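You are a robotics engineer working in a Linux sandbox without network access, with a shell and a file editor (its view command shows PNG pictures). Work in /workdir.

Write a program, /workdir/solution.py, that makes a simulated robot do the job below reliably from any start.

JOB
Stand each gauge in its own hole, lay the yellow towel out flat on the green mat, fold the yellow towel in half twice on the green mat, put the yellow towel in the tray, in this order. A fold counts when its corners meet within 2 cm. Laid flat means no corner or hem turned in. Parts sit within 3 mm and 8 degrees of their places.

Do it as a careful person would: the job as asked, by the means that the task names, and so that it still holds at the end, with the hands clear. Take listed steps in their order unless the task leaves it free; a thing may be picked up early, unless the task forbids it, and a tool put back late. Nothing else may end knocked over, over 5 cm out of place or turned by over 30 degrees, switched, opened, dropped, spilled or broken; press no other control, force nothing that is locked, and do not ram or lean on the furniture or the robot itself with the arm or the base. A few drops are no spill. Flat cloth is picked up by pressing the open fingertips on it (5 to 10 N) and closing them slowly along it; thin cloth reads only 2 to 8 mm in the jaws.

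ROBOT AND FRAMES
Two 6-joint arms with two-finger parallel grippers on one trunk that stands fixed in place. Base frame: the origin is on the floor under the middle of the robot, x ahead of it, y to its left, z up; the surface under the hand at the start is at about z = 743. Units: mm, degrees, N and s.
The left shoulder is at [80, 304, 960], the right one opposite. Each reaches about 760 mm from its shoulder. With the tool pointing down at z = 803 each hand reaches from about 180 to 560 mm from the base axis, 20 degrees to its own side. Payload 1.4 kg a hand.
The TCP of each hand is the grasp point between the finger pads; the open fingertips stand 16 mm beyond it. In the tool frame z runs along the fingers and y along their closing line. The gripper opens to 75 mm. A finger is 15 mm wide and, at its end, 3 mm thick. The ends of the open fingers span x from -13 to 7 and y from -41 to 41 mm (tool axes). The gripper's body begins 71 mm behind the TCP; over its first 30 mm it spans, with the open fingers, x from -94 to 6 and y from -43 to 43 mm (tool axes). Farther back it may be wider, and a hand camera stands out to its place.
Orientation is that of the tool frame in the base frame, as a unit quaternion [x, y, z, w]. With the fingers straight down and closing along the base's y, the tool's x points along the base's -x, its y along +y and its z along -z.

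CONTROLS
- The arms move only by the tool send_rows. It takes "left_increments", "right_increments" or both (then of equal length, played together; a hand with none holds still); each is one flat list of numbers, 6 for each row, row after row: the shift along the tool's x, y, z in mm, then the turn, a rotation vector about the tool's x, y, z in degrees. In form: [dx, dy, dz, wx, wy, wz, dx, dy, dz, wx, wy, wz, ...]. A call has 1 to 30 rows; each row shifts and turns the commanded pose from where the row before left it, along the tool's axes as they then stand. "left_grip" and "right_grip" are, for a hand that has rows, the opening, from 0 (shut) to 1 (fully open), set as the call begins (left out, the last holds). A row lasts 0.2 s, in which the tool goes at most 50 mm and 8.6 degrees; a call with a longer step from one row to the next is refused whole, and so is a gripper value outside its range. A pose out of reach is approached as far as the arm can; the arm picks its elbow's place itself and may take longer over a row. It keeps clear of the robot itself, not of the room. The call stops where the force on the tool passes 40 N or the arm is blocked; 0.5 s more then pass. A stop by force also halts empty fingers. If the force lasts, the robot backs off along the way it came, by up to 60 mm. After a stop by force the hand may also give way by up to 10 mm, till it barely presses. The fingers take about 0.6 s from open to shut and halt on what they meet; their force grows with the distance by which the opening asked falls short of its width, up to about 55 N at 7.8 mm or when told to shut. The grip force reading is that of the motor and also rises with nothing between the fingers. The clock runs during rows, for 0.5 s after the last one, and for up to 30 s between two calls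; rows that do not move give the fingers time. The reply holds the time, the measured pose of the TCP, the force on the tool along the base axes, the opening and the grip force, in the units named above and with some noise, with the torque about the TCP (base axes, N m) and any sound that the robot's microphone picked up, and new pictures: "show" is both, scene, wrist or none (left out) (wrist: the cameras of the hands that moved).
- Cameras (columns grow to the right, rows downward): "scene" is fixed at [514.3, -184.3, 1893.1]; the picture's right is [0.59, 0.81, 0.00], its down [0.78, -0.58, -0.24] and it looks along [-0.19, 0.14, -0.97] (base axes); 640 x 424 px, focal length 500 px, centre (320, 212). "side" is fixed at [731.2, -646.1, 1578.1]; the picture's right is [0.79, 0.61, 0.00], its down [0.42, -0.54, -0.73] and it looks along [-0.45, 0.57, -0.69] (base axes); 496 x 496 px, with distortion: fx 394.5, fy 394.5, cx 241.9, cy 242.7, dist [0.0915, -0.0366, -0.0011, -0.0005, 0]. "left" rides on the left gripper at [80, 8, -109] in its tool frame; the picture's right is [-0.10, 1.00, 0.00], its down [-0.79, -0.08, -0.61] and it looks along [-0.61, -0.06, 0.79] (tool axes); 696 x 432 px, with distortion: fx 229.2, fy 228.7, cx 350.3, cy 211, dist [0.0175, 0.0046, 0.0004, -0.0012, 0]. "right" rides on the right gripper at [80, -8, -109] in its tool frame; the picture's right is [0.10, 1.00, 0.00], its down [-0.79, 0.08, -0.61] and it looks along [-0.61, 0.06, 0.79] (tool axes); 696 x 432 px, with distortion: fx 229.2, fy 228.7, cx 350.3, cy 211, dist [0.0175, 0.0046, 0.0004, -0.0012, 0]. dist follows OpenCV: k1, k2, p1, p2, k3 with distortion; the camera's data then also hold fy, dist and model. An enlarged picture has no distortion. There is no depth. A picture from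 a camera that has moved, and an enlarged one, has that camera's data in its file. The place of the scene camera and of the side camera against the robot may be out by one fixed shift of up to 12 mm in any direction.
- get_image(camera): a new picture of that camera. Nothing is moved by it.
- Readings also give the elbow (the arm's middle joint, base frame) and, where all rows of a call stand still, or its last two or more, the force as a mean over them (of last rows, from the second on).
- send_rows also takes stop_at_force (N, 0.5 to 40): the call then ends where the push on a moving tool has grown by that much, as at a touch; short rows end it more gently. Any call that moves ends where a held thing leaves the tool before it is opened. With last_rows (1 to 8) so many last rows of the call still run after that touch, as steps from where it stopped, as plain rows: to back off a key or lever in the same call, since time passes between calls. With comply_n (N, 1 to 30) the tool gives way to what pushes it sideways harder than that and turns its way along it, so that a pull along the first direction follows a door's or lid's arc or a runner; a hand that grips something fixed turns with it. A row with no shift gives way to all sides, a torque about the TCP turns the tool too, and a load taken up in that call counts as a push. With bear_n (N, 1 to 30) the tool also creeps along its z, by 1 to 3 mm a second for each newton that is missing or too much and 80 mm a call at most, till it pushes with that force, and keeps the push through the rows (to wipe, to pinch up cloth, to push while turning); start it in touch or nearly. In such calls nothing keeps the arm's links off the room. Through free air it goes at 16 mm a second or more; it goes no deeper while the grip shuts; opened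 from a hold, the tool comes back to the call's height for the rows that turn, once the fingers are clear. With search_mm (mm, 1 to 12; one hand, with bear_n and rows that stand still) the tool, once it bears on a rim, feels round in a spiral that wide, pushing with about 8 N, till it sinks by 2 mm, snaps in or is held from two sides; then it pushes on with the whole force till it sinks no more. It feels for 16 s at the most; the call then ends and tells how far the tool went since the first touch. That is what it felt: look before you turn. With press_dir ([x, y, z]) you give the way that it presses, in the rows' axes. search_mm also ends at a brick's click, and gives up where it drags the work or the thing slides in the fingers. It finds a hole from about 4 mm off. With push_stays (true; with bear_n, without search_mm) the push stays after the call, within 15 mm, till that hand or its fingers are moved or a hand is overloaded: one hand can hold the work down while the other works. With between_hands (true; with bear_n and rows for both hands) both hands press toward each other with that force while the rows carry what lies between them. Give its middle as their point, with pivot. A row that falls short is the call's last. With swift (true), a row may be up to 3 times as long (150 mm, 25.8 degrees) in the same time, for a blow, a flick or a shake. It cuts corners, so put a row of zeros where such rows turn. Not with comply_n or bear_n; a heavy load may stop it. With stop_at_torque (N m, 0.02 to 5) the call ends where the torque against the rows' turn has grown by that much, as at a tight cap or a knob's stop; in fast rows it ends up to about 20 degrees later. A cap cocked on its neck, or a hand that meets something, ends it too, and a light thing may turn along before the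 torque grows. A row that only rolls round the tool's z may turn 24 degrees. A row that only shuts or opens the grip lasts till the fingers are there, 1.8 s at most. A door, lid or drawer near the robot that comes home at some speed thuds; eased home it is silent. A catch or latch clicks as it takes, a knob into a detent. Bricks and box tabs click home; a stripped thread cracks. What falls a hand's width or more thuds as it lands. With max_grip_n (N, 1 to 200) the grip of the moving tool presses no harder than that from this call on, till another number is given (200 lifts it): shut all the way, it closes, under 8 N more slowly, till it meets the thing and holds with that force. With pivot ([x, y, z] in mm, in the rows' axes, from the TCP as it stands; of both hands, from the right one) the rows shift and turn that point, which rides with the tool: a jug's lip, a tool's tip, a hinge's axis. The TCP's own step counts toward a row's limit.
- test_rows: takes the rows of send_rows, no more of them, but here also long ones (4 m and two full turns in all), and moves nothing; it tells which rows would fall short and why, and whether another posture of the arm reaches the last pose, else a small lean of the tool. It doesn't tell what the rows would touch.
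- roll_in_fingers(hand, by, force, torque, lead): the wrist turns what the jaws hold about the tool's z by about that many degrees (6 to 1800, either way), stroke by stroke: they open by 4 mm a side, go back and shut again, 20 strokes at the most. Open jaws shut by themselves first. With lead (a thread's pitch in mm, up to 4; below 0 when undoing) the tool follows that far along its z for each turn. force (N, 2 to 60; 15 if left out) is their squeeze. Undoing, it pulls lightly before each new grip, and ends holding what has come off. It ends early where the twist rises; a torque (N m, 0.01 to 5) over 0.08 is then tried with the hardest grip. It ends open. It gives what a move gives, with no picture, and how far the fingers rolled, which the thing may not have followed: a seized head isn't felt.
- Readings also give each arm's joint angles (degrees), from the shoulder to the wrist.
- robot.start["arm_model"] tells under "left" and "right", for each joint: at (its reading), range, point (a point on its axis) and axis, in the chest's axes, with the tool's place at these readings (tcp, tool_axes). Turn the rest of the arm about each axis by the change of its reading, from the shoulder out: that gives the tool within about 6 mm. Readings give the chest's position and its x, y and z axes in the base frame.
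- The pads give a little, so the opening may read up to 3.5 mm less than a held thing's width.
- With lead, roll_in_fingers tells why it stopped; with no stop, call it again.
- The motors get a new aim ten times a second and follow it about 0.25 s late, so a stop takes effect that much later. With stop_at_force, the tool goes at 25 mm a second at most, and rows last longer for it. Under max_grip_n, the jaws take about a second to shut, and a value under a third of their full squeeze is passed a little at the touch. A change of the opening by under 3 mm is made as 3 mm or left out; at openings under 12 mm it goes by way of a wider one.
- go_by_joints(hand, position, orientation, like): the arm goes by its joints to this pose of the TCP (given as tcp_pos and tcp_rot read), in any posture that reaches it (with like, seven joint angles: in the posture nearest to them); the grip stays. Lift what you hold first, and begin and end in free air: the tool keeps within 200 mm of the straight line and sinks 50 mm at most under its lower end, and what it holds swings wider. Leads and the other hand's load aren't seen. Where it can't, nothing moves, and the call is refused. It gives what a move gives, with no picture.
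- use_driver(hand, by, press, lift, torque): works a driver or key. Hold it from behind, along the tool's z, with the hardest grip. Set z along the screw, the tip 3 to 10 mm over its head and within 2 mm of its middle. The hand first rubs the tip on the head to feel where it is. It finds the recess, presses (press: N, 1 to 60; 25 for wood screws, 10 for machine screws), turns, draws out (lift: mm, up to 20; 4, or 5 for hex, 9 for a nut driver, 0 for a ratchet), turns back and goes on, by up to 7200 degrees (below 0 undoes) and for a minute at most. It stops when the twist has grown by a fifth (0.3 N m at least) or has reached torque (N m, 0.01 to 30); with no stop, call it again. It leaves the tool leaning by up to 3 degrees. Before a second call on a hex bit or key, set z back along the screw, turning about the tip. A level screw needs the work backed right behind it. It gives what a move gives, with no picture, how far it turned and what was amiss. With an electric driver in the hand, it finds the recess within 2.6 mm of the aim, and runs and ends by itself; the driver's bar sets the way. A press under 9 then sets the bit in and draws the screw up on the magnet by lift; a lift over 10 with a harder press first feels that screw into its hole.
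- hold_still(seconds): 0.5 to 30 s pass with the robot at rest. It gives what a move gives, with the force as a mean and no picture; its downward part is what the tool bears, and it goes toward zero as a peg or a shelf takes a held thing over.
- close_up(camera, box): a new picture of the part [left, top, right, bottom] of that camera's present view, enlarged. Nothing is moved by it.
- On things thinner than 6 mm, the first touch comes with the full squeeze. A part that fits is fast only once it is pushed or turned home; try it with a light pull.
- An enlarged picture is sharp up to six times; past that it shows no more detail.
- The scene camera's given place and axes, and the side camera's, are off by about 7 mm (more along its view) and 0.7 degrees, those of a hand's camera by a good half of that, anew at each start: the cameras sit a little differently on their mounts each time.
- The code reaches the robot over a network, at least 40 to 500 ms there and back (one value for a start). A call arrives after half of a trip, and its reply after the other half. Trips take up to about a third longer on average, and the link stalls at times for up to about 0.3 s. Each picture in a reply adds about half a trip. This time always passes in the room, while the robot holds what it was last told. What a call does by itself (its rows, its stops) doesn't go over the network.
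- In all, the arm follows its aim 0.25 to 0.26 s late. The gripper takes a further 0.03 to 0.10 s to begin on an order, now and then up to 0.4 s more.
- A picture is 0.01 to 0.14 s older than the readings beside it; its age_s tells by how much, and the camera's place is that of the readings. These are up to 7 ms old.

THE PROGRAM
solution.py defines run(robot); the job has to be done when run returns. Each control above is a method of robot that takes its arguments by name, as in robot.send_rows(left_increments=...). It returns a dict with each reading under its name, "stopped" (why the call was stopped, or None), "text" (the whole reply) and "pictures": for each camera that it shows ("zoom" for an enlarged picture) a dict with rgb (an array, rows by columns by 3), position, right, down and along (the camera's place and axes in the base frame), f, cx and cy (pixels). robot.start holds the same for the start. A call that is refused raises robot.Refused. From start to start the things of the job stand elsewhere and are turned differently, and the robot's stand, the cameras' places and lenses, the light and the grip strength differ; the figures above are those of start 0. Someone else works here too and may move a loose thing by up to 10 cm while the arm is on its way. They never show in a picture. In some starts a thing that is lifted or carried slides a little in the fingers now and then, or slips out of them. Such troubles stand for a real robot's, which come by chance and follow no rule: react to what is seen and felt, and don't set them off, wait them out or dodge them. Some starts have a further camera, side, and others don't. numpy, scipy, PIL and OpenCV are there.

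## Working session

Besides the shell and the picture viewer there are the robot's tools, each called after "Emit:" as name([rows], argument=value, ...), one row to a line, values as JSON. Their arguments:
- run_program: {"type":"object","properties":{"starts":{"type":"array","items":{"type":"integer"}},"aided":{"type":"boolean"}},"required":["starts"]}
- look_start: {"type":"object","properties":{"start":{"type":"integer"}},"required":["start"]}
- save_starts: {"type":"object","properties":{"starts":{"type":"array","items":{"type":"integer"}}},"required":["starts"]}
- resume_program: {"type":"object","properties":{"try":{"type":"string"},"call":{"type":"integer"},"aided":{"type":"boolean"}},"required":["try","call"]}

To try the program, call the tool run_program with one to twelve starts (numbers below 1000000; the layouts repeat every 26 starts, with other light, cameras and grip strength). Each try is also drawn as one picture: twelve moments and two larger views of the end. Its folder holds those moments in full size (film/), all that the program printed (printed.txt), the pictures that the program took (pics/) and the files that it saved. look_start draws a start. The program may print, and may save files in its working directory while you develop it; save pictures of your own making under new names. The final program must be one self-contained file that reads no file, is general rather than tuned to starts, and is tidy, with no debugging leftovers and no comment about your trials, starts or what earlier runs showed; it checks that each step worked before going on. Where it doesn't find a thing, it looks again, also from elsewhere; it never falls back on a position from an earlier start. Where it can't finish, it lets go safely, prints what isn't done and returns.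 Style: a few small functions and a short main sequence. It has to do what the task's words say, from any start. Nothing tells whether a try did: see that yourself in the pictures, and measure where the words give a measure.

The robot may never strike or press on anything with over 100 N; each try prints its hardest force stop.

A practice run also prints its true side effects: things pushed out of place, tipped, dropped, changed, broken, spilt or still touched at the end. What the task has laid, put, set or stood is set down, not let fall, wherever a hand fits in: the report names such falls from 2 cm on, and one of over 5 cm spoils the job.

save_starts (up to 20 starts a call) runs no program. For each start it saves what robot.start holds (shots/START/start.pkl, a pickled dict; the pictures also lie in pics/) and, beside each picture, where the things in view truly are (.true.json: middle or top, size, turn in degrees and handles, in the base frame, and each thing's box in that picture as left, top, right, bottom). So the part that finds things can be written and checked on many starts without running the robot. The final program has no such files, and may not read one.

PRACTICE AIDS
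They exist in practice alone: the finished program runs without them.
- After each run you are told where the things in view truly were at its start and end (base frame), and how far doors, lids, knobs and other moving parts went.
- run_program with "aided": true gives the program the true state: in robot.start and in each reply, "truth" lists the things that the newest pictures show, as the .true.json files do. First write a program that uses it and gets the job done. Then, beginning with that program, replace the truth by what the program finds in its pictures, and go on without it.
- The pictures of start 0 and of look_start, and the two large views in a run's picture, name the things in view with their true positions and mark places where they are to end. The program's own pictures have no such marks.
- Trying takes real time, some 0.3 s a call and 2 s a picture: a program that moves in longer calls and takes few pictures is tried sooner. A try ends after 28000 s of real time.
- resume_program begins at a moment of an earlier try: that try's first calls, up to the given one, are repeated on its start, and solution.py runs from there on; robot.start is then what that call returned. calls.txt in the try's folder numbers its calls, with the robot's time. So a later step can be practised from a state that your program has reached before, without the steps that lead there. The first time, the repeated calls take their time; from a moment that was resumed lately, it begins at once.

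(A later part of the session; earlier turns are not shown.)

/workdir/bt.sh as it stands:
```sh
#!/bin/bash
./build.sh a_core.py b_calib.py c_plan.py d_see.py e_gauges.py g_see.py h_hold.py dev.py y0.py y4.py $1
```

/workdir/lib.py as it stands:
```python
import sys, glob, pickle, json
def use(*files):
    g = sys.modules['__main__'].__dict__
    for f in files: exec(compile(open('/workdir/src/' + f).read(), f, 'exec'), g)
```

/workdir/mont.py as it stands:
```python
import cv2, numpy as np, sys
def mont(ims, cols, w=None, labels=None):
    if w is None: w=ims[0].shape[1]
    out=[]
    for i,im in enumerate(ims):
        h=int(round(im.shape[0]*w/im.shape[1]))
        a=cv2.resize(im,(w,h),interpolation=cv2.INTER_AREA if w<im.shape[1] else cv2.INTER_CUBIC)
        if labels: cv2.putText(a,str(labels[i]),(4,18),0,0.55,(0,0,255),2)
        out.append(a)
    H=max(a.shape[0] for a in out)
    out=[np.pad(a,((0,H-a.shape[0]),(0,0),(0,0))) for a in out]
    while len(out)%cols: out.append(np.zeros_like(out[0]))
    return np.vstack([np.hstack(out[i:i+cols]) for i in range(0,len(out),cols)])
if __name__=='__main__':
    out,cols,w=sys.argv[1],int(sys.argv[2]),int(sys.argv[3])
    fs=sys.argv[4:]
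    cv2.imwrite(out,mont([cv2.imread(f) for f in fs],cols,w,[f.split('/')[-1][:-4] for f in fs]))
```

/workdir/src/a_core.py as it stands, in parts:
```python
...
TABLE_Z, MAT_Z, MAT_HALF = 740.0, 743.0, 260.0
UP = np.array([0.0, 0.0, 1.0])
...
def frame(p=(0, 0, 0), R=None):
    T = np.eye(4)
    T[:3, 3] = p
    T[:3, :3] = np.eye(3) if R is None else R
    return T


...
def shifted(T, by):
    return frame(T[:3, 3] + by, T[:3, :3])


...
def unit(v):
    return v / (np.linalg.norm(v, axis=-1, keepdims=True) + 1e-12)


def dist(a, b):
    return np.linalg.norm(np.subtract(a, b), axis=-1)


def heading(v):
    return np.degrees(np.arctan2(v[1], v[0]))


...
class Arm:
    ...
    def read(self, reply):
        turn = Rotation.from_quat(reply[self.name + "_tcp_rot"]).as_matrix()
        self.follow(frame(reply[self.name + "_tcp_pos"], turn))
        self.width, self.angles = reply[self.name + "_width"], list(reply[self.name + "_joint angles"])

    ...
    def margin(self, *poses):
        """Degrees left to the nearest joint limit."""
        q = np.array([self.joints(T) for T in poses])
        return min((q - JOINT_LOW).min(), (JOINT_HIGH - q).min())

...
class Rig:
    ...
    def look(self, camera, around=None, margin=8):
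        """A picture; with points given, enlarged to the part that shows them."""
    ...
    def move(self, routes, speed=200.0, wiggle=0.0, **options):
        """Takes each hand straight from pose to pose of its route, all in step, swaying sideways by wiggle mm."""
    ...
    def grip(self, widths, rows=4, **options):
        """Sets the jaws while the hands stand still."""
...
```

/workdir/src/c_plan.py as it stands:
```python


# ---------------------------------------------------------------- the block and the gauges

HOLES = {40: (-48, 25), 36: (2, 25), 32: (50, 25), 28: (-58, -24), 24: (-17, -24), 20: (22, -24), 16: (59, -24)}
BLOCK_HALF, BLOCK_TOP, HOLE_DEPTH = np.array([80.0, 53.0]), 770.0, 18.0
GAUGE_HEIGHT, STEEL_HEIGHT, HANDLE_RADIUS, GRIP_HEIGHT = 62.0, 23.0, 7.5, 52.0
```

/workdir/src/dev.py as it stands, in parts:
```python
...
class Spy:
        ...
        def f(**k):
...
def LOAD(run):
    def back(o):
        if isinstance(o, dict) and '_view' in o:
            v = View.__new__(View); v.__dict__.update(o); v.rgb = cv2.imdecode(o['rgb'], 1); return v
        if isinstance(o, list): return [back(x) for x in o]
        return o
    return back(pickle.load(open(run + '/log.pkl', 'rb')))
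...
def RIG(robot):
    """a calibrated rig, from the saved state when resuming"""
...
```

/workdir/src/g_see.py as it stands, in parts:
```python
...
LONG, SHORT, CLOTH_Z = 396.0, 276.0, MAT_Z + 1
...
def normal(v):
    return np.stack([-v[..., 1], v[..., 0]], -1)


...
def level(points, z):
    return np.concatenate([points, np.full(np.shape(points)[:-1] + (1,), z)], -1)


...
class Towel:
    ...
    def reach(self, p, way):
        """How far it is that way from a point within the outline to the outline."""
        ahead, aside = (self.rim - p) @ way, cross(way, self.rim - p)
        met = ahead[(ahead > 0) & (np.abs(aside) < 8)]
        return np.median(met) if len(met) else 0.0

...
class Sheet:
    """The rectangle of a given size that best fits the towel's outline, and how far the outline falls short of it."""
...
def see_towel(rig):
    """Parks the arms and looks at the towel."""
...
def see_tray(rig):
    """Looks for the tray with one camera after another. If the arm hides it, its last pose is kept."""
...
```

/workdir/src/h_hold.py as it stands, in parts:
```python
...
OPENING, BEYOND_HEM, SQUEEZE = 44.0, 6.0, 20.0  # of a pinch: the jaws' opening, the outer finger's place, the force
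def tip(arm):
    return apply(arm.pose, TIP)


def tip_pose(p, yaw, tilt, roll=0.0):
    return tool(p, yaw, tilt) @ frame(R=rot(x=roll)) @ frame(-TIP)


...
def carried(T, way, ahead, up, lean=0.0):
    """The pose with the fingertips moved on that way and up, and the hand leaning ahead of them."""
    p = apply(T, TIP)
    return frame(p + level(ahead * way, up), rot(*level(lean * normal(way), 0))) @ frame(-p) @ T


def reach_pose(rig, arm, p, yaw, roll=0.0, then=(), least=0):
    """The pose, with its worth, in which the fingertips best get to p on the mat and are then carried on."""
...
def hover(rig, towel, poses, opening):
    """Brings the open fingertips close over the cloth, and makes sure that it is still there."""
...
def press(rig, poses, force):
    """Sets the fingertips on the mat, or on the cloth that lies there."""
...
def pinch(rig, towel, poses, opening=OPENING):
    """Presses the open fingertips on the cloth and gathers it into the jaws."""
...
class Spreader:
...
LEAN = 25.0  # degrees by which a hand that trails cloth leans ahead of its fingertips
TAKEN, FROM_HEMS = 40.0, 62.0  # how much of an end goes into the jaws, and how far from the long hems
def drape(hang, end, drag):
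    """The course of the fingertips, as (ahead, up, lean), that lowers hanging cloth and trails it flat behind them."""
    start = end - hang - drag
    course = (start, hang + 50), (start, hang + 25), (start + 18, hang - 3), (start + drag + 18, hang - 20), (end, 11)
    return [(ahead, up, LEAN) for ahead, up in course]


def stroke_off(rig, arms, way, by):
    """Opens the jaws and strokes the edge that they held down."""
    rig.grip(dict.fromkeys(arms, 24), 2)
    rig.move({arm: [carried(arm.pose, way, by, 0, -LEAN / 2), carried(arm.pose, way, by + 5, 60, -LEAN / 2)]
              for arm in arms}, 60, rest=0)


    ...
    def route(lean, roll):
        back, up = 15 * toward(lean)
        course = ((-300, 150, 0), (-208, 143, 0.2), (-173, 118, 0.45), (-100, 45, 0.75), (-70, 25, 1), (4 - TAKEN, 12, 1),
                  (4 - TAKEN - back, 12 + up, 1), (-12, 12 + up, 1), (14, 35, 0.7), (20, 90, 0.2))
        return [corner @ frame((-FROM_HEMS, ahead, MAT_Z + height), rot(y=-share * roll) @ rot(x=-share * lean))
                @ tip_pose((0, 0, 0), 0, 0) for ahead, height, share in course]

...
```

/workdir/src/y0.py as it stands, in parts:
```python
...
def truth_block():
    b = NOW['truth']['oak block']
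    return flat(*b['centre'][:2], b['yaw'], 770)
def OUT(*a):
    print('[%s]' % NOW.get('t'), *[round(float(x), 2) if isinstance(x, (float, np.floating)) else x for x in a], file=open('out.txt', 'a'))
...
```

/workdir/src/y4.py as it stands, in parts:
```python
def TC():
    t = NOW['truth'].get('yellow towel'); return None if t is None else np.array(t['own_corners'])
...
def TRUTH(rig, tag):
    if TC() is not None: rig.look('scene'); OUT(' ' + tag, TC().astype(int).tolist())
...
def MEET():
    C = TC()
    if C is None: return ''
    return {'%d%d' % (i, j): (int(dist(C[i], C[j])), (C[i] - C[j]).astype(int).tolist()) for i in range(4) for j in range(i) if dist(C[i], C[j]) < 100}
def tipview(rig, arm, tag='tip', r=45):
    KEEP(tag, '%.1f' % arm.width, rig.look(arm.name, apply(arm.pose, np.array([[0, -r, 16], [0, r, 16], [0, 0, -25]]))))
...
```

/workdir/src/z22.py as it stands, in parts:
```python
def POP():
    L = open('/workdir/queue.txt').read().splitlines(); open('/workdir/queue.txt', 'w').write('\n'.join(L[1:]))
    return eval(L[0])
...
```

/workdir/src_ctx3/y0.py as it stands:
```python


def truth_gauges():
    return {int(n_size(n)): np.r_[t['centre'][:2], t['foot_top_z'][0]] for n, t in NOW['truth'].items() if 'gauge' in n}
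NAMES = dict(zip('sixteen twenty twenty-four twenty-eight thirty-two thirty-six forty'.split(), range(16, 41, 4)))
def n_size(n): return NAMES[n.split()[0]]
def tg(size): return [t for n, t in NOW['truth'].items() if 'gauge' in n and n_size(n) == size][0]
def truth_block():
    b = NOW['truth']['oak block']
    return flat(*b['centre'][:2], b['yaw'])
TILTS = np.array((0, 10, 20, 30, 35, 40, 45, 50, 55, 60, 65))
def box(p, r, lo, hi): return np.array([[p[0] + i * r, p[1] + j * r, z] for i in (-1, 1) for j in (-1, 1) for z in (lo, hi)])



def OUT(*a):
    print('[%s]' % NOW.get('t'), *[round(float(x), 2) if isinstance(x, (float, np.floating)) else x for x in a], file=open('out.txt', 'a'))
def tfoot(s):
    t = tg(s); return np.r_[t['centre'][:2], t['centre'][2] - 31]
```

```bash
cd /workdir; cat src/g_see.py; cat src/dev.py; cat src/y0.py src/y4.py; cat src/z22.py; cat src/z8.py src/z17.py src/z16.py
```

```text
# ---------------------------------------------------------------- seeing the towel and the tray

LONG, SHORT, CLOTH_Z = 396.0, 276.0, MAT_Z + 1
TRAY_HALF, TRAY_FLOOR, TRAY_RIM = np.array([133.5, 103.5]), 744.0, 770.0


def normal(v):
    return np.stack([-v[..., 1], v[..., 0]], -1)


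def cross(a, b):
    return (normal(a) * b).sum(-1)


def angle_between(a, b):
    return np.degrees(np.arctan2(cross(a, b), (a * b).sum(-1)))


def level(points, z):
    return np.concatenate([points, np.full(np.shape(points)[:-1] + (1,), z)], -1)


def fit_line(points):
    """A point of the line that best fits the points, its direction from the first to the last, and their scatter."""
    middle = points.mean(0)
    along = np.linalg.svd(points - middle, full_matrices=False)[2][0]
    return middle, along * np.sign(along @ (points[-1] - points[0]) + 1e-9), cross(along, points - middle).std()


def crossing(a, b):
    return a[0] + a[1] * cross(b[0] - a[0], b[1]) / (cross(a[1], b[1]) + 1e-9)


def towel_mask(rgb):
    colours = Colours(rgb)
    warm = cv2.morphologyEx(np.uint8(colours.warmth > 0.1), cv2.MORPH_CLOSE, np.ones((7, 7), np.uint8))
    parts = blobs(warm & (colours.warmth > 0.02) & ~colours.red, 30)
    best = max(parts, key=lambda part: colours.yellow[part].sum(), default=None)
    return best if best is not None and colours.yellow[best].mean() > 0.3 else None


class Corner:
    """A corner of the towel's outline, and how much it looks like one of the towel's own that lies flat."""

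    def __init__(self, towel, index):
        self.index, rim = index, np.roll(towel.rim, -index, axis=0)
        lines = fit_line(rim[4:32]), fit_line(rim[-4:-32:-1])
        sides = [line[1] for line in lines]
        blunt = dist(crossing(*lines), rim[np.arange(-6, 7)]).min()
        self.at, self.inward = crossing(*lines) if blunt < 3 else rim[0], unit(sum(sides))
        near = [self.at + a * sides[0] + b * sides[1] for a in range(5, 50, 3) for b in range(5, 55 - a, 3)]
        shade, slope = towel.shading(np.array(near))
        flaws = abs(angle_between(*sides) - 90), blunt, max(line[2] for line in lines), shade.std(), slope.max()
        self.worth = 4 - np.minimum(np.multiply(flaws, (0.1, 0.5, 1.5, 10, 25)), 3).sum()


class Towel:
    """The towel's outline on the mat, anticlockwise in steps of a millimetre, with its shading and its corners."""

    def __init__(self, camera, view, mask):
        self.camera, self.view, rim = camera, view, view.on_level(outline(mask), CLOTH_Z)[:, :2]
        rim = ndimage.gaussian_filter1d(rim, 1.5, axis=0, mode="wrap")
        area = cross(rim, np.roll(rim, -1, axis=0)).sum() / 2
        rim = rim[::int(np.sign(area))]
        length = np.r_[0, np.cumsum(dist(rim[1:], rim[:-1]))]
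        self.rim = np.c_[[np.interp(np.arange(length[-1]), length, part) for part in rim.T]].T
        self.open = abs(area) / (LONG * SHORT)
        self.middle = view.on_level(np.argwhere(mask).mean(0)[::-1], CLOTH_Z)[0, :2]
        scale = view.f / dist(view.eye, level(self.middle, CLOTH_Z))
        self.shade = np.log(cv2.GaussianBlur(view.rgb[..., 0].astype(np.float32), (0, 0), 1.3 * scale) + 10)
        self.slope = np.hypot(*np.gradient(self.shade)) * scale
        bend = self.bend(14)
        peaks = np.flatnonzero((bend > 40) & (bend == ndimage.maximum_filter1d(bend, 31, mode="wrap")))
        self.corners = [Corner(self, index) for index in peaks]

    def bend(self, reach):
        return angle_between(self.rim - np.roll(self.rim, reach, axis=0), np.roll(self.rim, -reach, axis=0) - self.rim)

    def shading(self, points):
        pixels = self.view.pixels(level(points, CLOTH_Z))
        return sample(self.shade, pixels), sample(self.slope, pixels)

    def edge(self, a, b):
        """The length of the outline from one corner on to another, and its sharpest bend between them."""
        length = (b.index - a.index) % len(self.rim)
        return length, np.abs(np.roll(self.bend(10), -a.index)[18:max(length - 18, 19)]).max()

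    def reach(self, p, way):
        """How far it is that way from a point within the outline to the outline."""
        ahead, aside = (self.rim - p) @ way, cross(way, self.rim - p)
        met = ahead[(ahead > 0) & (np.abs(aside) < 8)]
        return np.median(met) if len(met) else 0.0

    def width(self, p, way):
        return self.reach(p, way) + self.reach(p, -way)

    def has_moved(self, rig):
        """Whether cloth now shows outside the outline. The arms may hide some of it."""
        view = rig.look(self.camera, level(self.rim, CLOTH_Z), 30)
        before = np.zeros(view.rgb.shape[:2], np.uint8)
        cv2.fillPoly(before, [np.int32(view.pixels(level(self.rim, CLOTH_Z)))], 1)
        scale = view.f / dist(view.eye, level(self.middle, CLOTH_Z))
        outside = ndimage.distance_transform_edt(before == 0) > 5 * scale
        return (Colours(view.rgb).yellow & outside).sum() > 300 * scale ** 2


class Sheet:
    """The rectangle of a given size that best fits the towel's outline, and how far the outline falls short of it."""

    def __init__(self, towel, size):
        def outside(x):
            return (np.abs(apply(inv(flat(*x)), level(towel.rim[::3], 0))[:, :2]) - half).max(1)

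        half, signs = np.divide(size, 2), np.array([(-1, -1), (1, -1), (1, 1), (-1, 1)])
        middle, sides, angle = cv2.minAreaRect(towel.rim.astype(np.float32))
        angle = (angle + 90 * ((sides[0] > sides[1]) != (size[0] > size[1])) + 90) % 180 - 90
        x = robust_fit(lambda x: outside(x) * np.where(outside(x) > 0, 2, 1), np.r_[middle, angle], (10, 4))
        self.middle, self.yaw, self.off, self.axes = x[:2], x[2], outside(x), rot(z=x[2])[:2, :2].T
        self.corners, self.outward = self.middle + signs * half @ self.axes, unit(signs @ self.axes)
        ends = (towel.rim @ self.outward.T).argmax(0)
        self.tips = towel.rim[ends]
        self.short = ((self.corners - self.tips) * self.outward).sum(1)
        rims = [np.roll(towel.rim, -end, axis=0) for end in ends]
        self.blunt = np.array([dist(crossing(fit_line(rim[22:70]), fit_line(rim[-22:-70:-1])), rim).min() for rim in rims])


def see_towel(rig):
    """Parks the arms and looks at the towel."""
    rig.swing({arm: parked(arm) for arm in rig.arms})
    table = rectangle((MAT_HALF + 100, MAT_HALF + 260), MAT_Z) + np.r_[rig.mat[0], rig.mat[1] - 100, 0]
    for camera in list(rig.fixed) * 2:
        view = rig.look(camera, table)
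        mask = towel_mask(view.rgb)
        if mask is not None:
            view = rig.look(camera, view.on_level(outline(mask), CLOTH_Z))
            mask = towel_mask(view.rgb)
        if mask is not None:
            towel = Towel(camera, view, mask)
            KEEP('towel', view); TRUE_TOWEL(towel)  #D
            return towel
    raise Failed("the towel was not found")


def find_tray(rig, view):
    """The likeliest pose of the tray, after the share of its rim that shows there as a thin bright line."""
    around, half, step = rig.mat[:2] + (-60, -400), 340, 2
    plan = view.from_above(np.log(Colours(view.rgb, 0.5).light + 10), around, half, TRAY_RIM, step)
    soft = cv2.GaussianBlur(plan, (0, 0), 1)
    ridge = np.clip((soft - cv2.morphologyEx(soft, cv2.MORPH_OPEN, np.ones((7, 7)))) / 0.1, 0, 1)
    options = []
    for yaw in range(-40, 41, 2):
        rim = np.zeros((181, 181), np.float32)
        cv2.polylines(rim, [np.int32(apply(flat(0, 0, yaw), rectangle(TRAY_HALF, 0))[:, :2] / step + 90.5)], True, 1)
        _, share, _, at = cv2.minMaxLoc(cv2.filter2D(ridge, -1, rim / rim.sum(), borderType=cv2.BORDER_CONSTANT))
        options.append((share, flat(*(around - half + np.multiply(at, step)), yaw)))
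    return max(options, key=first)


def see_tray(rig):
    """Looks for the tray with one camera after another. If the arm hides it, its last pose is kept."""
    for camera in list(rig.fixed) + ["right"]:
        view = rig.look(camera)
        share, tray = find_tray(rig, view)
        KEEP('tray', view); OUT('tray', camera, share, tray[:2, 3], heading(tray[:, 0]), TRUE_TRAY(tray))  #D
        if share > 0.35:
            rig.tray = tray
            break
    if rig.tray is None:
        raise Failed("the tray was not found")
    return rig.tray


def first(option):
    return option[0]


import pickle, time
np.set_printoptions(precision=1, suppress=True, linewidth=200)
LOG = []
NOW = {}
def DEBUG(*a):
    print('[%s]' % NOW.get('t'), *[round(float(x), 2) if isinstance(x, (float, np.floating)) else x for x in a], flush=True)
class Spy:
    def __init__(s, robot):
        s.r = robot; s.start = robot.start; s.Refused = robot.Refused; s.n = 0; s.t0 = time.time()
        NOW['truth'] = {t['name']: t for t in robot.start.get('truth') or []}
    def __getattr__(s, name):
        def f(**k):
            r = getattr(s.r, name)(**k); s.n += 1
            if 'time' in r: NOW['reply'] = r
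            NOW['t'] = '%d %.0fs' % (s.n, NOW.get('reply', {}).get('time', 0))
            NOW['truth'].update({t['name']: t for t in r.get('truth') or []})
            if r.get('stopped'): DEBUG('STOPPED', r['stopped'])
            for key in r:
                if 'sound' in key or 'heard' in key: DEBUG('NOTE', key, r[key])
            return r
        return f
def KEEP(tag, *things):
    LOG.append((tag, NOW.get('t'), things, dict(NOW.get('truth', {}))))
def DUMP():
    def plain(o):
        if isinstance(o, View):
            d = dict(o.__dict__); d['rgb'] = cv2.imencode('.jpg', o.rgb, [cv2.IMWRITE_JPEG_QUALITY, 97, cv2.IMWRITE_JPEG_SAMPLING_FACTOR, cv2.IMWRITE_JPEG_SAMPLING_FACTOR_444])[1]; d['_view'] = 1; return d
        if isinstance(o, (tuple, list)): return [plain(x) for x in o]
        return o
    pickle.dump(plain(LOG), open('log.pkl', 'wb')); pickle.dump(MOVES, open('moves.pkl', 'wb'))
def LOAD(run):
    def back(o):
        if isinstance(o, dict) and '_view' in o:
            v = View.__new__(View); v.__dict__.update(o); v.rgb = cv2.imdecode(o['rgb'], 1); return v
        if isinstance(o, list): return [back(x) for x in o]
        return o
    return back(pickle.load(open(run + '/log.pkl', 'rb')))
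def run(robot):
    spy = Spy(robot)
    try: main(spy)
    except Exception as e:
        import traceback; print('CRASH', repr(e)[:150], [(f.name, f.lineno) for f in traceback.extract_tb(e.__traceback__)][-3:])
    finally:
        DUMP(); print('real', round(time.time() - spy.t0), 'cpu', round(time.process_time()))
def START():
    import os, re
    return int(re.search(r'start(\d+)', os.getcwd()).group(1))
def RIG(robot):
    """a calibrated rig, from the saved state when resuming"""
    import os
    f = '/workdir/state/%d.pkl' % START()
    if robot.start['time'] > 0.5 and os.path.exists(f):
        rig = pickle.load(open(f, 'rb'))
        R = Rig.__new__(Rig); R.robot = robot
        def view(d): v = View.__new__(View); v.__dict__.update(d); return v
        def arm(d): a = Arm.__new__(Arm); a.__dict__.update(d); a.read(robot.start); a.command = None; a.load = 0.0; a.sag = a.sag * 0; return a
        R.__dict__.update(rig['rest']); R.plain = {k: view(d) for k, d in rig['plain'].items()}
        R.left, R.right = R.arms = [arm(d) for d in rig['arms']]
        return R
    if robot.start['time'] > 0.5:
        now = robot.start; robot.start = pickle.load(open('/workdir/shots/%d/start.pkl' % START(), 'rb'))
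        R = Rig(robot); [a.read(now) for a in R.arms]
    else: R = Rig(robot)
    calibrate(R); SAVE(R)
    return R
def SAVE(R):
    rest = {k: v for k, v in R.__dict__.items() if k not in ('robot', 'left', 'right', 'arms', 'plain')}
    pickle.dump(dict(rest=rest, plain={k: v.__dict__ for k, v in R.plain.items()}, arms=[a.__dict__ for a in R.arms]), open('/workdir/state/%d.pkl' % START(), 'wb'))
MOVES = []
def DEBUG_MOVE(arm, path, rest, pressing):
    if rest and not pressing: MOVES.append((arm.name, np.array(path), arm.q, arm.usual.copy(), (arm.forward(arm.q) - arm.forward(path[-1]))[:3, 3], arm.command, arm.run.copy()))


NAMES = dict(zip('sixteen twenty twenty-four twenty-eight thirty-two thirty-six forty'.split(), range(16, 41, 4)))
def tg(size): return ([t for n, t in NOW['truth'].items() if 'gauge' in n and NAMES[n.split()[0]] == size] + [None])[0]
def truth_block():
    b = NOW['truth']['oak block']
    return flat(*b['centre'][:2], b['yaw'], 770)
def OUT(*a):
    print('[%s]' % NOW.get('t'), *[round(float(x), 2) if isinstance(x, (float, np.floating)) else x for x in a], file=open('out.txt', 'a'))
def tfoot(s):
    t = tg(s); return np.r_[t['centre'][:2], t['centre'][2] - 31]
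def TRUE_BLOCK(B):
    if 'oak block' not in NOW['truth']: return ''
    T = truth_block(); return 'err %s %.1f' % (B[:3, 3] - T[:3, 3], wrap(heading(B[:, 0]) - heading(T[:, 0])))
def TRUE_GAUGE(size, G):
    if not tg(size): return ''
    return 'err %s tilt %s' % (apply(G, 31 * UP) - tg(size)['centre'], tg(size)['tilt'])
def TRUE_BOTH(size, B, G, arm):
    ax = rot(z=90 - heading(arm.pose[:, 1])); s = 'foot %s lean %s' % (ax @ (G[:3, 3] - apply(B, np.r_[HOLES[size], 0])), np.degrees(ax @ G[:3, 2])[:2])
    if not tg(size): return s
    tr = np.array(tg(size)['centre']) - apply(truth_block(), np.r_[HOLES[size], 0]) - G[:3, 2] * 31
    return s + ' true %s tilt %s' % (ax @ tr, tg(size)['tilt'])
def TRUE_DEPTH(size):
    return 801 - tg(size)['centre'][2] if tg(size) else ''
BACK = 3; ROUNDS = 7


def TC():
    t = NOW['truth'].get('yellow towel'); return None if t is None else np.array(t['own_corners'])
def TRUE_TOWEL(towel):
    C = TC()
    if C is None: return OUT('TOWEL', towel.open)
    OUT('TOWEL', towel.open, NOW['truth']['yellow towel']['lies_open'], C.astype(int).tolist(), [int(dist(C[i], C[(i + 1) % 4])) for i in range(4)])
def TRUE_CORNER(T):
    C = TC()
    if C is None: return ''
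    d = dist(C[:, :2], apply(T, TIP)[:2]); return 'c%d:%.0f' % (d.argmin(), d.min())
def TRUTH(rig, tag):
    if TC() is not None: rig.look('scene'); OUT(' ' + tag, TC().astype(int).tolist())
def SHEET(sheet):
    C = TC(); more = ''
    if C is not None:
        near = [C[dist(C[:, :2], c).argmin()] for c in sheet.corners]
        more = 'true in %s z %s' % (np.array([int((c - n[:2]) @ o) for c, n, o in zip(sheet.corners, near, sheet.outward)]), np.array([int(n[2] - 744) for n in near]))
    OUT(' sheet', sheet.middle.astype(int), int(sheet.yaw), 'short', sheet.short.astype(int), 'blunt', sheet.blunt.astype(int), 'off', int(sheet.off.min()), int(sheet.off.max()), more)
def MEET():
    C = TC()
    if C is None: return ''
    return {'%d%d' % (i, j): (int(dist(C[i], C[j])), (C[i] - C[j]).astype(int).tolist()) for i in range(4) for j in range(i) if dist(C[i], C[j]) < 100}
def tipview(rig, arm, tag='tip', r=45):
    KEEP(tag, '%.1f' % arm.width, rig.look(arm.name, apply(arm.pose, np.array([[0, -r, 16], [0, r, 16], [0, 0, -25]]))))
def side_look(rig, p, hang, r=150):
    KEEP('hang', rig.look('side' if 'side' in rig.fixed else 'scene', np.array([np.r_[p + d, z] for d in ((-r, -r), (r, r), (r, -r), (-r, r)) for z in (743, 743 + hang)])))
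def TRUE_TRAY(T):
    t = NOW['truth'].get('tray')
    return '' if t is None else 'err %s' % (T[:2, 3] - np.array(t.get('top', t.get('centre')))[:2])

def POP():
    L = open('/workdir/queue.txt').read().splitlines(); open('/workdir/queue.txt', 'w').write('\n'.join(L[1:]))
    return eval(L[0])
P = dict(gap=36, depth=22, lean=50, close=(0, 0), xoff=0, up=46, dlean=45, speed=60)
def M(tag, rig):
    rig.look('scene'); C = TC()
    m = C[np.argsort(C[:, 2])[:2]].mean(0) if 'm' not in P else C[P['m']].mean(0); P.setdefault('m', np.argsort(C[:, 2])[:2])
    OUT(tag, 'max', int(dist(C[:, None], C).max()), (C - m * (1, 1, 0) - (0, 0, 744)).astype(int).tolist(), m[:2].astype(int), rig.right.width)
def leaning(p, way, up, lean, opening=None):
    """fingertips (or the lower one) at p; the hand leans back from way by lean"""
    T = carried(tip_pose(level(p, MAT_Z), heading(way) - 90, 0), way, 0, up, -lean)
    return T if opening is None else T @ frame((0, opening / 2 + 3, 0))
def low(arm, gap): return apply(arm.pose, (3, -gap / 2 - 3, 16))
def glide(rig, arm, route, speed=40):
    lag = np.zeros(3)
    for k in range(3):
        rig.move({arm: [shifted(T, lag) for T in (route if k == 0 else route[-1:])]}, speed, pressing=True, rest=1)
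        left = (apply(route[-1], TIP) - tip(arm)) * (1, 1, 0)
        if np.linalg.norm(left) < 4: break
        lag = lag + left + 0.5 * UP
    OUT('  glide', left, lag, tip(arm)[2] - apply(route[-1], TIP)[2])
def scoop(rig, towel):
    arm, sheet = rig.right, Sheet(towel, (SHORT / 2, LONG / 2)); way = sheet.axes[1]
    edge = sheet.middle + P['xoff'] * sheet.axes[0]; edge = edge - towel.reach(edge, -way) * way
    route = [leaning(edge + d * way, way, up, P['lean'], P['gap']) for d, up in ((-12, 6), (-10, 1), (P['depth'], 0.5))]
    OUT('SCOOP', edge, arm.margin(*route), min(clearance(T, obstacles(rig)) for T in route))
    hover(rig, towel, {arm: route[0]}, P['gap'])
    rig.move({arm: route[:2]}, 40, rest=1); glide(rig, arm, route[2:])
    M(' under', rig); tipview(rig, arm, 'hang', 60)
    rig.move({arm: [carried(route[-1], way, *P['close'])]}, 20, pressing=True, grips={arm: 0}, max_grip_n=SQUEEZE, rest=5); M(' clamped', rig); tipview(rig, arm, 'hang', 60)
    return edge, way
def drag(rig, towel):
    arm = rig.right; edge, way = scoop(rig, towel); tray = see_tray(rig); w = tray[:2, 1]
    def over(short, up, lean): return leaning(tray[:2, 3] + np.clip((edge - tray[:2, 3]) @ tray[:2, 0], -40, 40) * tray[:2, 0] - (TRAY_HALF[1] - short) * w, w, up, lean)
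    route = [leaning(edge - 0 * way, way, 22, 50), over(235, P['up'], P['dlean']), over(110, P['up'] - 6, 40), over(60, 30, 25), over(18, 12, 0)]
    OUT(' margin', arm.margin(*route), [int(clearance(T, obstacles(rig))) for T in route])
    rig.move({arm: route[:2]}, P['speed']); M(' rim', rig); side_look(rig, tray[:2, 3] + (0, 200), 20, 110); rig.move({arm: route[2:3]}, P['speed']); M(' half', rig)
    rig.move({arm: route[3:]}, 60); M(' in', rig); side_look(rig, tray[:2, 3], 20, 110)
    rig.move({arm: [over(22, 14, 0)]}, 60, grips={arm: 14}, rest=3)
    rig.move({arm: [over(14, 45, 0), over(14, 90, 0)]}, 60, rest=0)
def main(robot):
    q = POP(); P.update(q); OUT(q); rig = RIG(robot); rig.block = truth_block(); rig.tray = None
    see_tray(rig)
    for step in P['do']:
        towel = see_towel(rig); M('NOW', rig)
        dict(f=fold_second, t=drag)[step](rig, towel)
    see_towel(rig); M('END', rig)

TOWEL_ROUNDS = 14
def main(robot):
    rig = RIG(robot); rig.block = truth_block(); rig.tray = None
    see_tray(rig)
    lay_fold_and_stow(rig, ['gauges'])

def main(robot):
    rig = RIG(robot); rig.block = truth_block(); rig.tray = None
    see_tray(rig); towel = see_towel(rig); OUT('before', MEET())
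    fold_second(rig, towel)
    towel = see_towel(rig); is_folded(towel, (SHORT / 2, LONG / 2))
    put_in_tray(rig, towel)
    is_in_tray(rig, see_towel(rig))

def POP():
    L = open('/workdir/queue.txt').read().splitlines(); open('/workdir/queue.txt', 'w').write('\n'.join(L[1:]))
    return eval(L[0])
V = dict(base={}, roll=dict(roll=3, roll2=9), hard=dict(roll=6, roll2=6, force=12), wide=dict(opening=66), slow=dict(steps=3, roll=3, roll2=7), lowr=dict(roll=6, roll2=10, force=7), on=dict(beyond=-3, opening=44))
def trial(rig, arm, name):
    P = V[name]
    towel = see_towel(rig); sheet = Sheet(towel, (SHORT / 2, LONG))
    opening, beyond, side = P.get('opening', 50), P.get('beyond', 10), 62
    taken = opening - beyond
    out, way = sheet.axes; way = -arm.side * way
    p = sheet.middle - (LONG / 2 - 25) * way
    p = p + (towel.reach(p, out) - side) * out
    p = p - (towel.reach(p, -way) - taken) * way
    C = TC(); ks = np.argsort(dist(C[:, :2], p))[:2]; ks = ks[np.argsort(ks)]
    before = (C[ks, :2] - p) @ way, C[ks, 2]
    T = tip_pose(level(p, MAT_Z), heading(out), 0)
    U = carried(T, way, -opening / 2, 0, -P.get('roll', 3))
    hover(rig, None, {arm: U}, opening); press(rig, {arm: U}, P.get('force', 7.0))
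    n = P.get('steps', 1)
    for k in range(1, n + 1):
        t = k / n
        rig.move({arm: [carried(T, way, 6 - opening / 2 * (1 - t), -2, -(1 - t) * P.get('roll', 3) - t * P.get('roll2', 3))]}, 40, pressing=True, grips={arm: opening * (1 - t)}, max_grip_n=SQUEEZE, rest=5 if k == n else 1)
    arm.load = 0; w = arm.width; tipview(rig, arm, 'mid', 60)
    rig.move({arm: [shifted(T, 12 * UP), carried(T, way, 10, 100)]}, 100); rig.look('scene')
    OUT('TRIAL', arm.name, name, 'before', *before, 'w', w, arm.width, 'z', TC()[ks, 2])
    rig.move({arm: [carried(T, way, -40, 40, -10), carried(T, way, -65, 10, -30)]}, 100)
    rig.grip({arm: 30}, 2); rig.move({arm: [carried(T, way, -100, 20, -30), carried(T, way, -110, 90, 0)]}, 100, rest=0)
def main(robot):
    names = POP(); rig = RIG(robot); rig.block = truth_block(); rig.tray = None
    see_tray(rig)
    for k, name in enumerate(names):
        trial(rig, rig.arms[(k + 1) % 2], name)
```

```bash
cd /workdir; python3 - <<'E'
import json
d=json.load(open('shots/0/pics/000_scene.true.json')) if __import__('os').path.exists('shots/0/pics/000_scene.true.json') else None
if d is None:
    import glob; f=glob.glob('shots/0/**/*true.json',recursive=True); print(f); d=json.load(open(f[0]))
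for t in (d if isinstance(d,list) else d.get('things',d)):
    if isinstance(t,dict) and ('towel' in t['name'] or 'tray' in t['name'] or 'mat' in t['name']): print(t)
E
grep -h TRIAL runs/0[6-9]*/out.txt | cut -c1-150 | tail -45; cat o.sh; cat s2.py
```

```text
{'name': 'yellow towel', 'centre': [333.0, -134.0, 763.0], 'corners': [[260.0, -10.0, 744.0], [240.0, -131.0, 770.0], [352.0, -234.0, 749.0], [456.0, -123.0, 758.0]], 'top_z': 801.0, 'own_corners': [[322.0, -191.0, 744.0], [372.0, -224.0, 790.0], [435.0, -115.0, 744.0], [260.0, -10.0, 744.0]], 'lies_open': 0.29, 'box': [253, 199, 337, 296]}
{'name': 'green mat', 'top': [455.0, 0.0, 743.0], 'size': [520.0, 520.0], 'yaw': -90.0}
{'name': 'tray', 'top': [370.0, -385.0, 744.0], 'size': [204.0, 264.0], 'yaw': -90.0}
[16 209s] TRIAL right roll before [-33.4 -35.4] [744. 745.] w 4.0 2.6 z [848. 845.]
[32 240s] TRIAL left roll before [-32.9 -36. ] [753. 753.] w 5.1 5.5 z [858. 854.]
[48 270s] TRIAL right base before [-35.  -35.1] [744. 744.] w 3.3 3.3 z [856. 852.]
[64 301s] TRIAL left base before [-37.3 -41.4] [751. 751.] w 5.1 5.5 z [857. 854.]
[80 332s] TRIAL right hard before [-37.3 -37.4] [744. 744.] w 2.6 2.6 z [857. 863.]
[96 362s] TRIAL left hard before [-34.7 -38.6] [750. 750.] w 2.4 2.6 z [862. 822.]
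[112 393s] TRIAL right wide before [-57.1 -43.1] [744. 744.] w 13.4 12.5 z [852. 851.]
[128 424s] TRIAL left wide before [-56.3 -43.3] [757. 753.] w 9.7 4.0 z [851. 850.]
[16 225s] TRIAL right hard before [-37.8 -30.7] [744. 746.] w 2.2 2.2 z [744. 858.]
[32 252s] TRIAL left hard before [-20.8 -32.2] [752. 755.] w 4.7 3.1 z [875. 860.]
[48 281s] TRIAL right wide before [-38.7 -51.1] [744. 744.] w 10.8 4.7 z [844. 842.]
[64 310s] TRIAL left wide before [-33.3 -58.8] [752. 746.] w 16.7 3.1 z [867. 851.]
[80 338s] TRIAL right roll before [-26.  -35.3] [744. 745.] w 18.0 2.8 z [811. 849.]
[96 366s] TRIAL left roll before [-16.8 -42.5] [748. 744.] w 14.6 3.1 z [856. 842.]
[112 394s] TRIAL right base before [-20.5 -33.7] [744. 746.] w 12.7 4.0 z [805. 849.]
[128 422s] TRIAL left base before [-20.1 -44.2] [753. 744.] w 9.3 3.1 z [855. 843.]
[16 249s] TRIAL right wide before [-47.7 -51.8] [744. 744.] w 8.3 3.6 z [843. 844.]
[32 279s] TRIAL left wide before [-48.9 -52. ] [754. 753.] w 11.8 5.5 z [851. 850.]
[50 312s] TRIAL right slow before [-38.7 -40.4] [744. 745.] w 12.3 12.5 z [744. 842.]
[68 345s] TRIAL left slow before [-22.1 -36.5] [747. 754.] w 3.2 2.9 z [866. 852.]
[84 375s] TRIAL right lowr before [-23.2 -39.8] [744. 744.] w 2.9 2.7 z [744. 837.]
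[100 405s] TRIAL left lowr before [ -7.5 -41.1] [744. 753.] w 2.4 2.5 z [820. 857.]
[116 435s] TRIAL right roll before [-16.7 -50.1] [744. 744.] w 2.9 3.4 z [820. 835.]
[132 465s] TRIAL left roll before [ -2.8 -36.5] [744. 763.] w 2.9 2.9 z [844. 866.]
#!/bin/bash
for n in "$@"; do for r in runs/${n}_*; do echo $r; grep -v -e '] tray' -e TOWEL -e '] *sheet' $r/out.txt | sed 's/^\[[^]]*\] *//; s/, /,/g; s/  */ /g' | cut -c1-170; done; done
from lib import *
use('a_core.py','dev.py')
from mont import mont
import glob
ims=[];lab=[]
sel=eval(sys.argv[1])
for n in sys.argv[2:]:
  for run in sorted(glob.glob('runs/%s_*'%n)):
    A=LOAD(run)
    for tag,k in sel:
        L=[l for l in A if l[0]==tag]; tag,t,th,T=L[min(k,len(L)-1)]
        ims.append([v for v in th if isinstance(v,View)][0].rgb[:,:,::-1]);lab.append('%s %s %s'%(run[5:],tag,th[0] if isinstance(th[0],str) else ''))
cv2.imwrite('v/a.png',mont(ims,len(sel) if 2<len(sel)<5 else 3 if len(sel)>4 else 4,360,lab))
```

```bash
cd /workdir; cat > src/z23.py <<'E'

P = dict(lead=0, r0=-3, r1=-3, opening=50, force=7.0, over=35, gap=36, lean=50, side=62)
def leaning(p, way, up, lean, opening=None):
    T = carried(tip_pose(level(p, MAT_Z), heading(way) - 90, 0), way, 0, up, -lean)
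    return T if opening is None else T @ frame((0, opening / 2 + 3, 0))
def ENDS(rig, tag, p, way):
    rig.look('scene'); C = TC(); ks = np.sort(np.argsort(dist(C[:, :2], p))[:2])
    OUT(tag, (C[ks, :2] - p) @ way, (C[ks, :2] - p) @ normal(-way), C[ks, 2] - 744, rig.right.width)
def rehang(rig, towel, end_y=None, rim=0):
    sheet = Sheet(towel, (SHORT / 2, LONG)); way = -sheet.axes[0]; opening = 26; spots = {}
    for arm in rig.arms:
        out = arm.side * sheet.axes[1]
        p = sheet.middle + (towel.reach(sheet.middle + 45 * way, out) - 18) * out
        spots[arm] = p + (towel.reach(p, way) - (opening / 2 - 6)) * way
    hang = SHORT / 2 - (opening - 6)
    poses = {arm: tip_pose(level(p, MAT_Z), heading(way) + 90 * arm.side, 0, 0) for arm, p in spots.items()}
    course = [(0, 15, 0), (0, SHORT / 2 + 10, LEAN)] + drape(hang, spots[rig.right][0] - 350, 45)
    for arm, p in spots.items():
        worth, poses[arm] = max((reach_pose(rig, arm, p, heading(way) + turn, 3 * np.sign(turn), then=[(way, *step) for step in course[1:]]) for turn in (90, -90)), key=first)
        OUT('REHANG', arm.name, worth, heading(-poses[arm][:, 0]), poses[arm][2, 1], poses[arm][0, 1])
    pinch(rig, towel, poses, opening)
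    taut = {arm: 2 * unit(level(p - towel.middle, 0)) for arm, p in spots.items()}
    shift = np.zeros(3) if end_y is None else np.array([0, end_y + 18 - spots[rig.right][1], 0])
    routes = {arm: [shifted(carried(shifted(T, taut[arm]), way, *step), (shift + (rim * UP * (k > 4) + (0, 3 * (k > 4) * (rim > 0), 0)) * (arm is rig.right)) * (k > 1)) for k, step in enumerate(course)] for arm, T in poses.items()}
    OUT(' margins', [arm.margin(*r) for arm, r in routes.items()])
    rig.move({arm: route[:3] for arm, route in routes.items()}, 80, rest=4)
    TRUTH(rig, 'hanging'); OUT(' w', [a.width for a in poses])
    rig.move({arm: route[3:] for arm, route in routes.items()}, 70)
    stroke_off(rig, poses, way, opening / 2 + 12)
def sweep(rig, towel):
    arm, sheet = rig.right, Sheet(towel, (SHORT / 2, LONG)); out, way = sheet.axes
    p = sheet.middle - (LONG / 2 - 25) * way
    p = p + (towel.reach(p, out) - P['side']) * out
    p = p - (towel.reach(p, -way) - TAKEN) * way
    T = tip_pose(level(p, MAT_Z), heading(way) - 90, 0); O, lead = P['opening'], P['lead']
    start = carried(T, way, -O / 2 - lead, 0, P['r0'])
    ENDS(rig, ' before', p, way)
    hover(rig, towel, {arm: start}, O); press(rig, {arm: start}, P['force'])
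    if lead:
        rig.move({arm: [carried(T, way, -O / 2 + 6, -2, P['r0']), carried(T, way, -O / 2 + 6, -2, P['r1'])]}, 30, pressing=True, rest=1)
        ENDS(rig, ' slid', p, way); OUT('  tip', (tip(arm)[:2] - p) @ way + O / 2)
    tipview(rig, arm, 'mid', 60)
    rig.move({arm: [carried(T, way, 6 + P.get('more', 0), -2, P['r1'])]}, 40, pressing=True, grips={arm: 0}, max_grip_n=SQUEEZE, rest=5)
    w = arm.width; arm.load = 0; tipview(rig, arm, 'mid', 60)
    rig.move({arm: [shifted(T, 12 * UP), carried(T, way, 0, 55)]}, 100); ENDS(rig, 'TRIAL %.1f' % w, p, way)
    rig.move({arm: [carried(T, way, -10, 12, -15)]}, 100)
    rig.grip({arm: 24}, 2); rig.move({arm: [carried(T, way, -50, 10, -15), carried(T, way, -55, 90, 0)]}, 100, rest=0)
def main(robot):
    qs = POP(); rig = RIG(robot); rig.block = truth_block(); rig.tray = None
    see_tray(rig); base = dict(P)
    for k, q in enumerate(qs):
        P.clear(); P.update(base); P.update(q); OUT(q)
        if k: rehang(rig, see_towel(rig))
        towel = see_towel(rig); OUT(' meet', MEET()); sweep(rig, towel)
E
./bt.sh z23.py; cat > queue.txt <<'E'
[dict(lead=14,r0=5,opening=44),dict(lead=14,r0=5,opening=44),dict(lead=14,r0=-3,opening=44),dict(lead=20,r0=5,opening=38)]
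[dict(lead=20,r0=5,opening=38),dict(lead=14,r0=-3,opening=44),dict(lead=14,r0=5,opening=44),dict(lead=20,r0=5,opening=38)]
E
```

```text
(no output)
```

Emit:
resume_program(try="054_start8", call=102, aided=true)

```text
start 8: the program ran to its end; ended at 205 s after 0 calls; force stops 0; side effects: none; picture: runs/100_start8/film.png
truly, at the start (base frame, mm): oak block middle [532.0, 297.0, 755.0], turned -72.0 degrees; sixteen millimetre gauge middle [416.0, 358.0, 771.0], turned -154.0 degrees; twenty millimetre gauge middle [356.0, 326.0, 771.0], turned -8.0 degrees; twenty-four millimetre gauge middle [359.0, 259.0, 771.0], turned -20.0 degrees; twenty-eight millimetre gauge middle [295.0, 363.0, 771.0], turned 137.0 degrees; thirty-two millimetre gauge middle [416.0, 302.0, 771.0], turned 71.0 degrees; thirty-six millimetre gauge middle [380.0, 416.0, 771.0], turned 33.0 degrees; forty millimetre gauge middle [601.0, 451.0, 771.0], turned -25.0 degrees; yellow towel middle [364.0, -148.0, 764.0], its own corners [[345.0, -200.0, 744.0], [413.0, -244.0, 757.0], [444.0, -191.0, 744.0], [337.0, 3.0, 744.0]], 27% lying open; green mat top [505.0, -50.0, 743.0], turned -90.0 degrees; tray top [420.0, -435.0, 744.0], turned -90.0 degrees
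truly, at the end (base frame, mm): oak block middle [532.0, 297.0, 755.0], turned -72.0 degrees; sixteen millimetre gauge middle [416.0, 358.0, 771.0], turned -154.0 degrees; twenty millimetre gauge middle [356.0, 326.0, 771.0], turned -8.0 degrees; twenty-four millimetre gauge middle [359.0, 259.0, 771.0], turned -20.0 degrees; twenty-eight millimetre gauge middle [295.0, 363.0, 771.0], turned 137.0 degrees; thirty-two millimetre gauge middle [416.0, 302.0, 771.0], turned 71.0 degrees; thirty-six millimetre gauge middle [380.0, 416.0, 771.0], turned 33.0 degrees; forty millimetre gauge middle [601.0, 451.0, 771.0], turned -25.0 degrees; yellow towel middle [401.0, -28.0, 745.0], its own corners [[467.0, -225.0, 744.0], [464.0, -218.0, 746.0], [459.0, 165.0, 755.0], [457.0, 167.0, 751.0]], 52% lying open; green mat top [505.0, -50.0, 743.0], turned -90.0 degrees; tray top [420.0, -435.0, 744.0], turned -90.0 degrees; tray middle [420.0, -435.0, 755.0], turned -90.0 degrees
CRASH NameError("name 'POP' is not defined") [('run', 1931), ('main', 2067)]
real 0 cpu 1
```

```bash
cd /workdir; ./o.sh 100
```

```text
runs/100_start8grep: runs/100_start8/out.txt: No such file or directory
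```

```bash
cd /workdir; cat >> src/y4.py <<'E'
def POP():
    L = open('/workdir/queue.txt').read().splitlines(); open('/workdir/queue.txt', 'w').write('\n'.join(L[1:]))
    return eval(L[0])
E
./bt.sh z23.py
```

```text
(no output)
```

Emit:
resume_program(try="054_start8", call=102, aided=true)

```text
start 8: the program ran to its end; ended at 259 s after 36 calls; force stops 0; side effects: shop towel is still touched; picture: runs/101_start8/film.png
truly, at the start (base frame, mm): oak block middle [532.0, 297.0, 755.0], turned -72.0 degrees; sixteen millimetre gauge middle [416.0, 358.0, 771.0], turned -154.0 degrees; twenty millimetre gauge middle [356.0, 326.0, 771.0], turned -8.0 degrees; twenty-four millimetre gauge middle [359.0, 259.0, 771.0], turned -20.0 degrees; twenty-eight millimetre gauge middle [295.0, 363.0, 771.0], turned 137.0 degrees; thirty-two millimetre gauge middle [416.0, 302.0, 771.0], turned 71.0 degrees; thirty-six millimetre gauge middle [380.0, 416.0, 771.0], turned 33.0 degrees; forty millimetre gauge middle [601.0, 451.0, 771.0], turned -25.0 degrees; yellow towel middle [364.0, -148.0, 764.0], its own corners [[345.0, -200.0, 744.0], [413.0, -244.0, 757.0], [444.0, -191.0, 744.0], [337.0, 3.0, 744.0]], 27% lying open; green mat top [505.0, -50.0, 743.0], turned -90.0 degrees; tray top [420.0, -435.0, 744.0], turned -90.0 degrees
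truly, at the end (base frame, mm): oak block middle [532.0, 297.0, 755.0], turned -72.0 degrees; sixteen millimetre gauge middle [416.0, 358.0, 771.0], turned -154.0 degrees; twenty millimetre gauge middle [356.0, 326.0, 771.0], turned -8.0 degrees; twenty-four millimetre gauge middle [359.0, 259.0, 771.0], turned -20.0 degrees; twenty-eight millimetre gauge middle [295.0, 363.0, 771.0], turned 137.0 degrees; thirty-two millimetre gauge middle [416.0, 302.0, 771.0], turned 71.0 degrees; thirty-six millimetre gauge middle [380.0, 416.0, 771.0], turned 33.0 degrees; forty millimetre gauge middle [601.0, 451.0, 771.0], turned -25.0 degrees; yellow towel middle [400.0, -27.0, 745.0], its own corners [[460.0, -224.0, 744.0], [462.0, -217.0, 744.0], [455.0, 168.0, 754.0], [455.0, 167.0, 752.0]], 49% lying open; green mat top [505.0, -50.0, 743.0], turned -90.0 degrees; tray top [420.0, -435.0, 744.0], turned -90.0 degrees; tray middle [420.0, -435.0, 755.0], turned -90.0 degrees
CRASH Failed('the fingers missed the towel') [('main', 2074), ('rehang', 2042), ('pinch', 1482)]
real 141 cpu 2
```

```bash
cd /workdir; ./o.sh 101
```

```text
runs/101_start8
{'lead': 14,'r0': 5,'opening': 44}
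meet {'10': (7,[-3,7,2]),'32': (4,[-2,2,-4])}
before [-37.8 -30.7] [59.6 56.7] [0. 2.] 23.6
slid [-36.8 -29.7] [58.6 55.7] [0. 2.] 43.1
tip -8.92
TRIAL 2.2 [-19.7 -11.7] [53.9 54.1] [38. 52.] 2.5
{'lead': 14,'r0': 5,'opening': 44}
REHANG left 6.0 -88.85 -0.05 1.0
REHANG right 6.0 -88.85 -0.05 1.0
pinch left 2.5 [ 0.2 -0.4] [ 6.3 -0.4 -0.9] tilt 3
pinch right 0.0 [-2.2 -1.4] [ 7.9 -0.6 -0. ] tilt 3
```

```bash
cd /workdir; python3 s2.py "[('mid',0),('mid',1),('towel',1)]" 101
```

```text
(no output)
```

View /workdir/v/a.png

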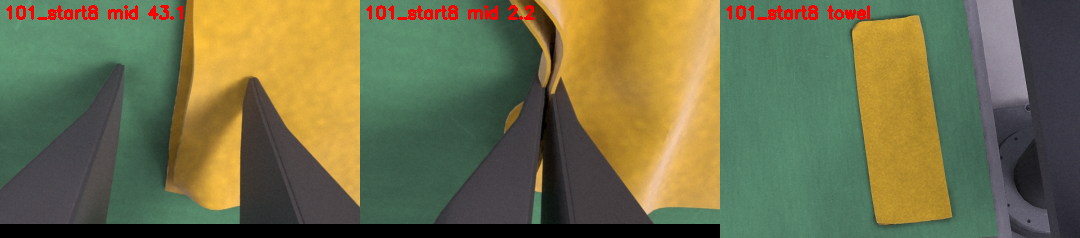

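```bash
cd /workdir; python3 - <<'E'
from lib import *
use('a_core.py','dev.py')
A=LOAD('runs/101_start8'); L=[l for l in A if l[0]=='mid']
cv2.imwrite('v/a.png',L[1][2][1].rgb[:,:,::-1])
E
```

```text
(no output)
```

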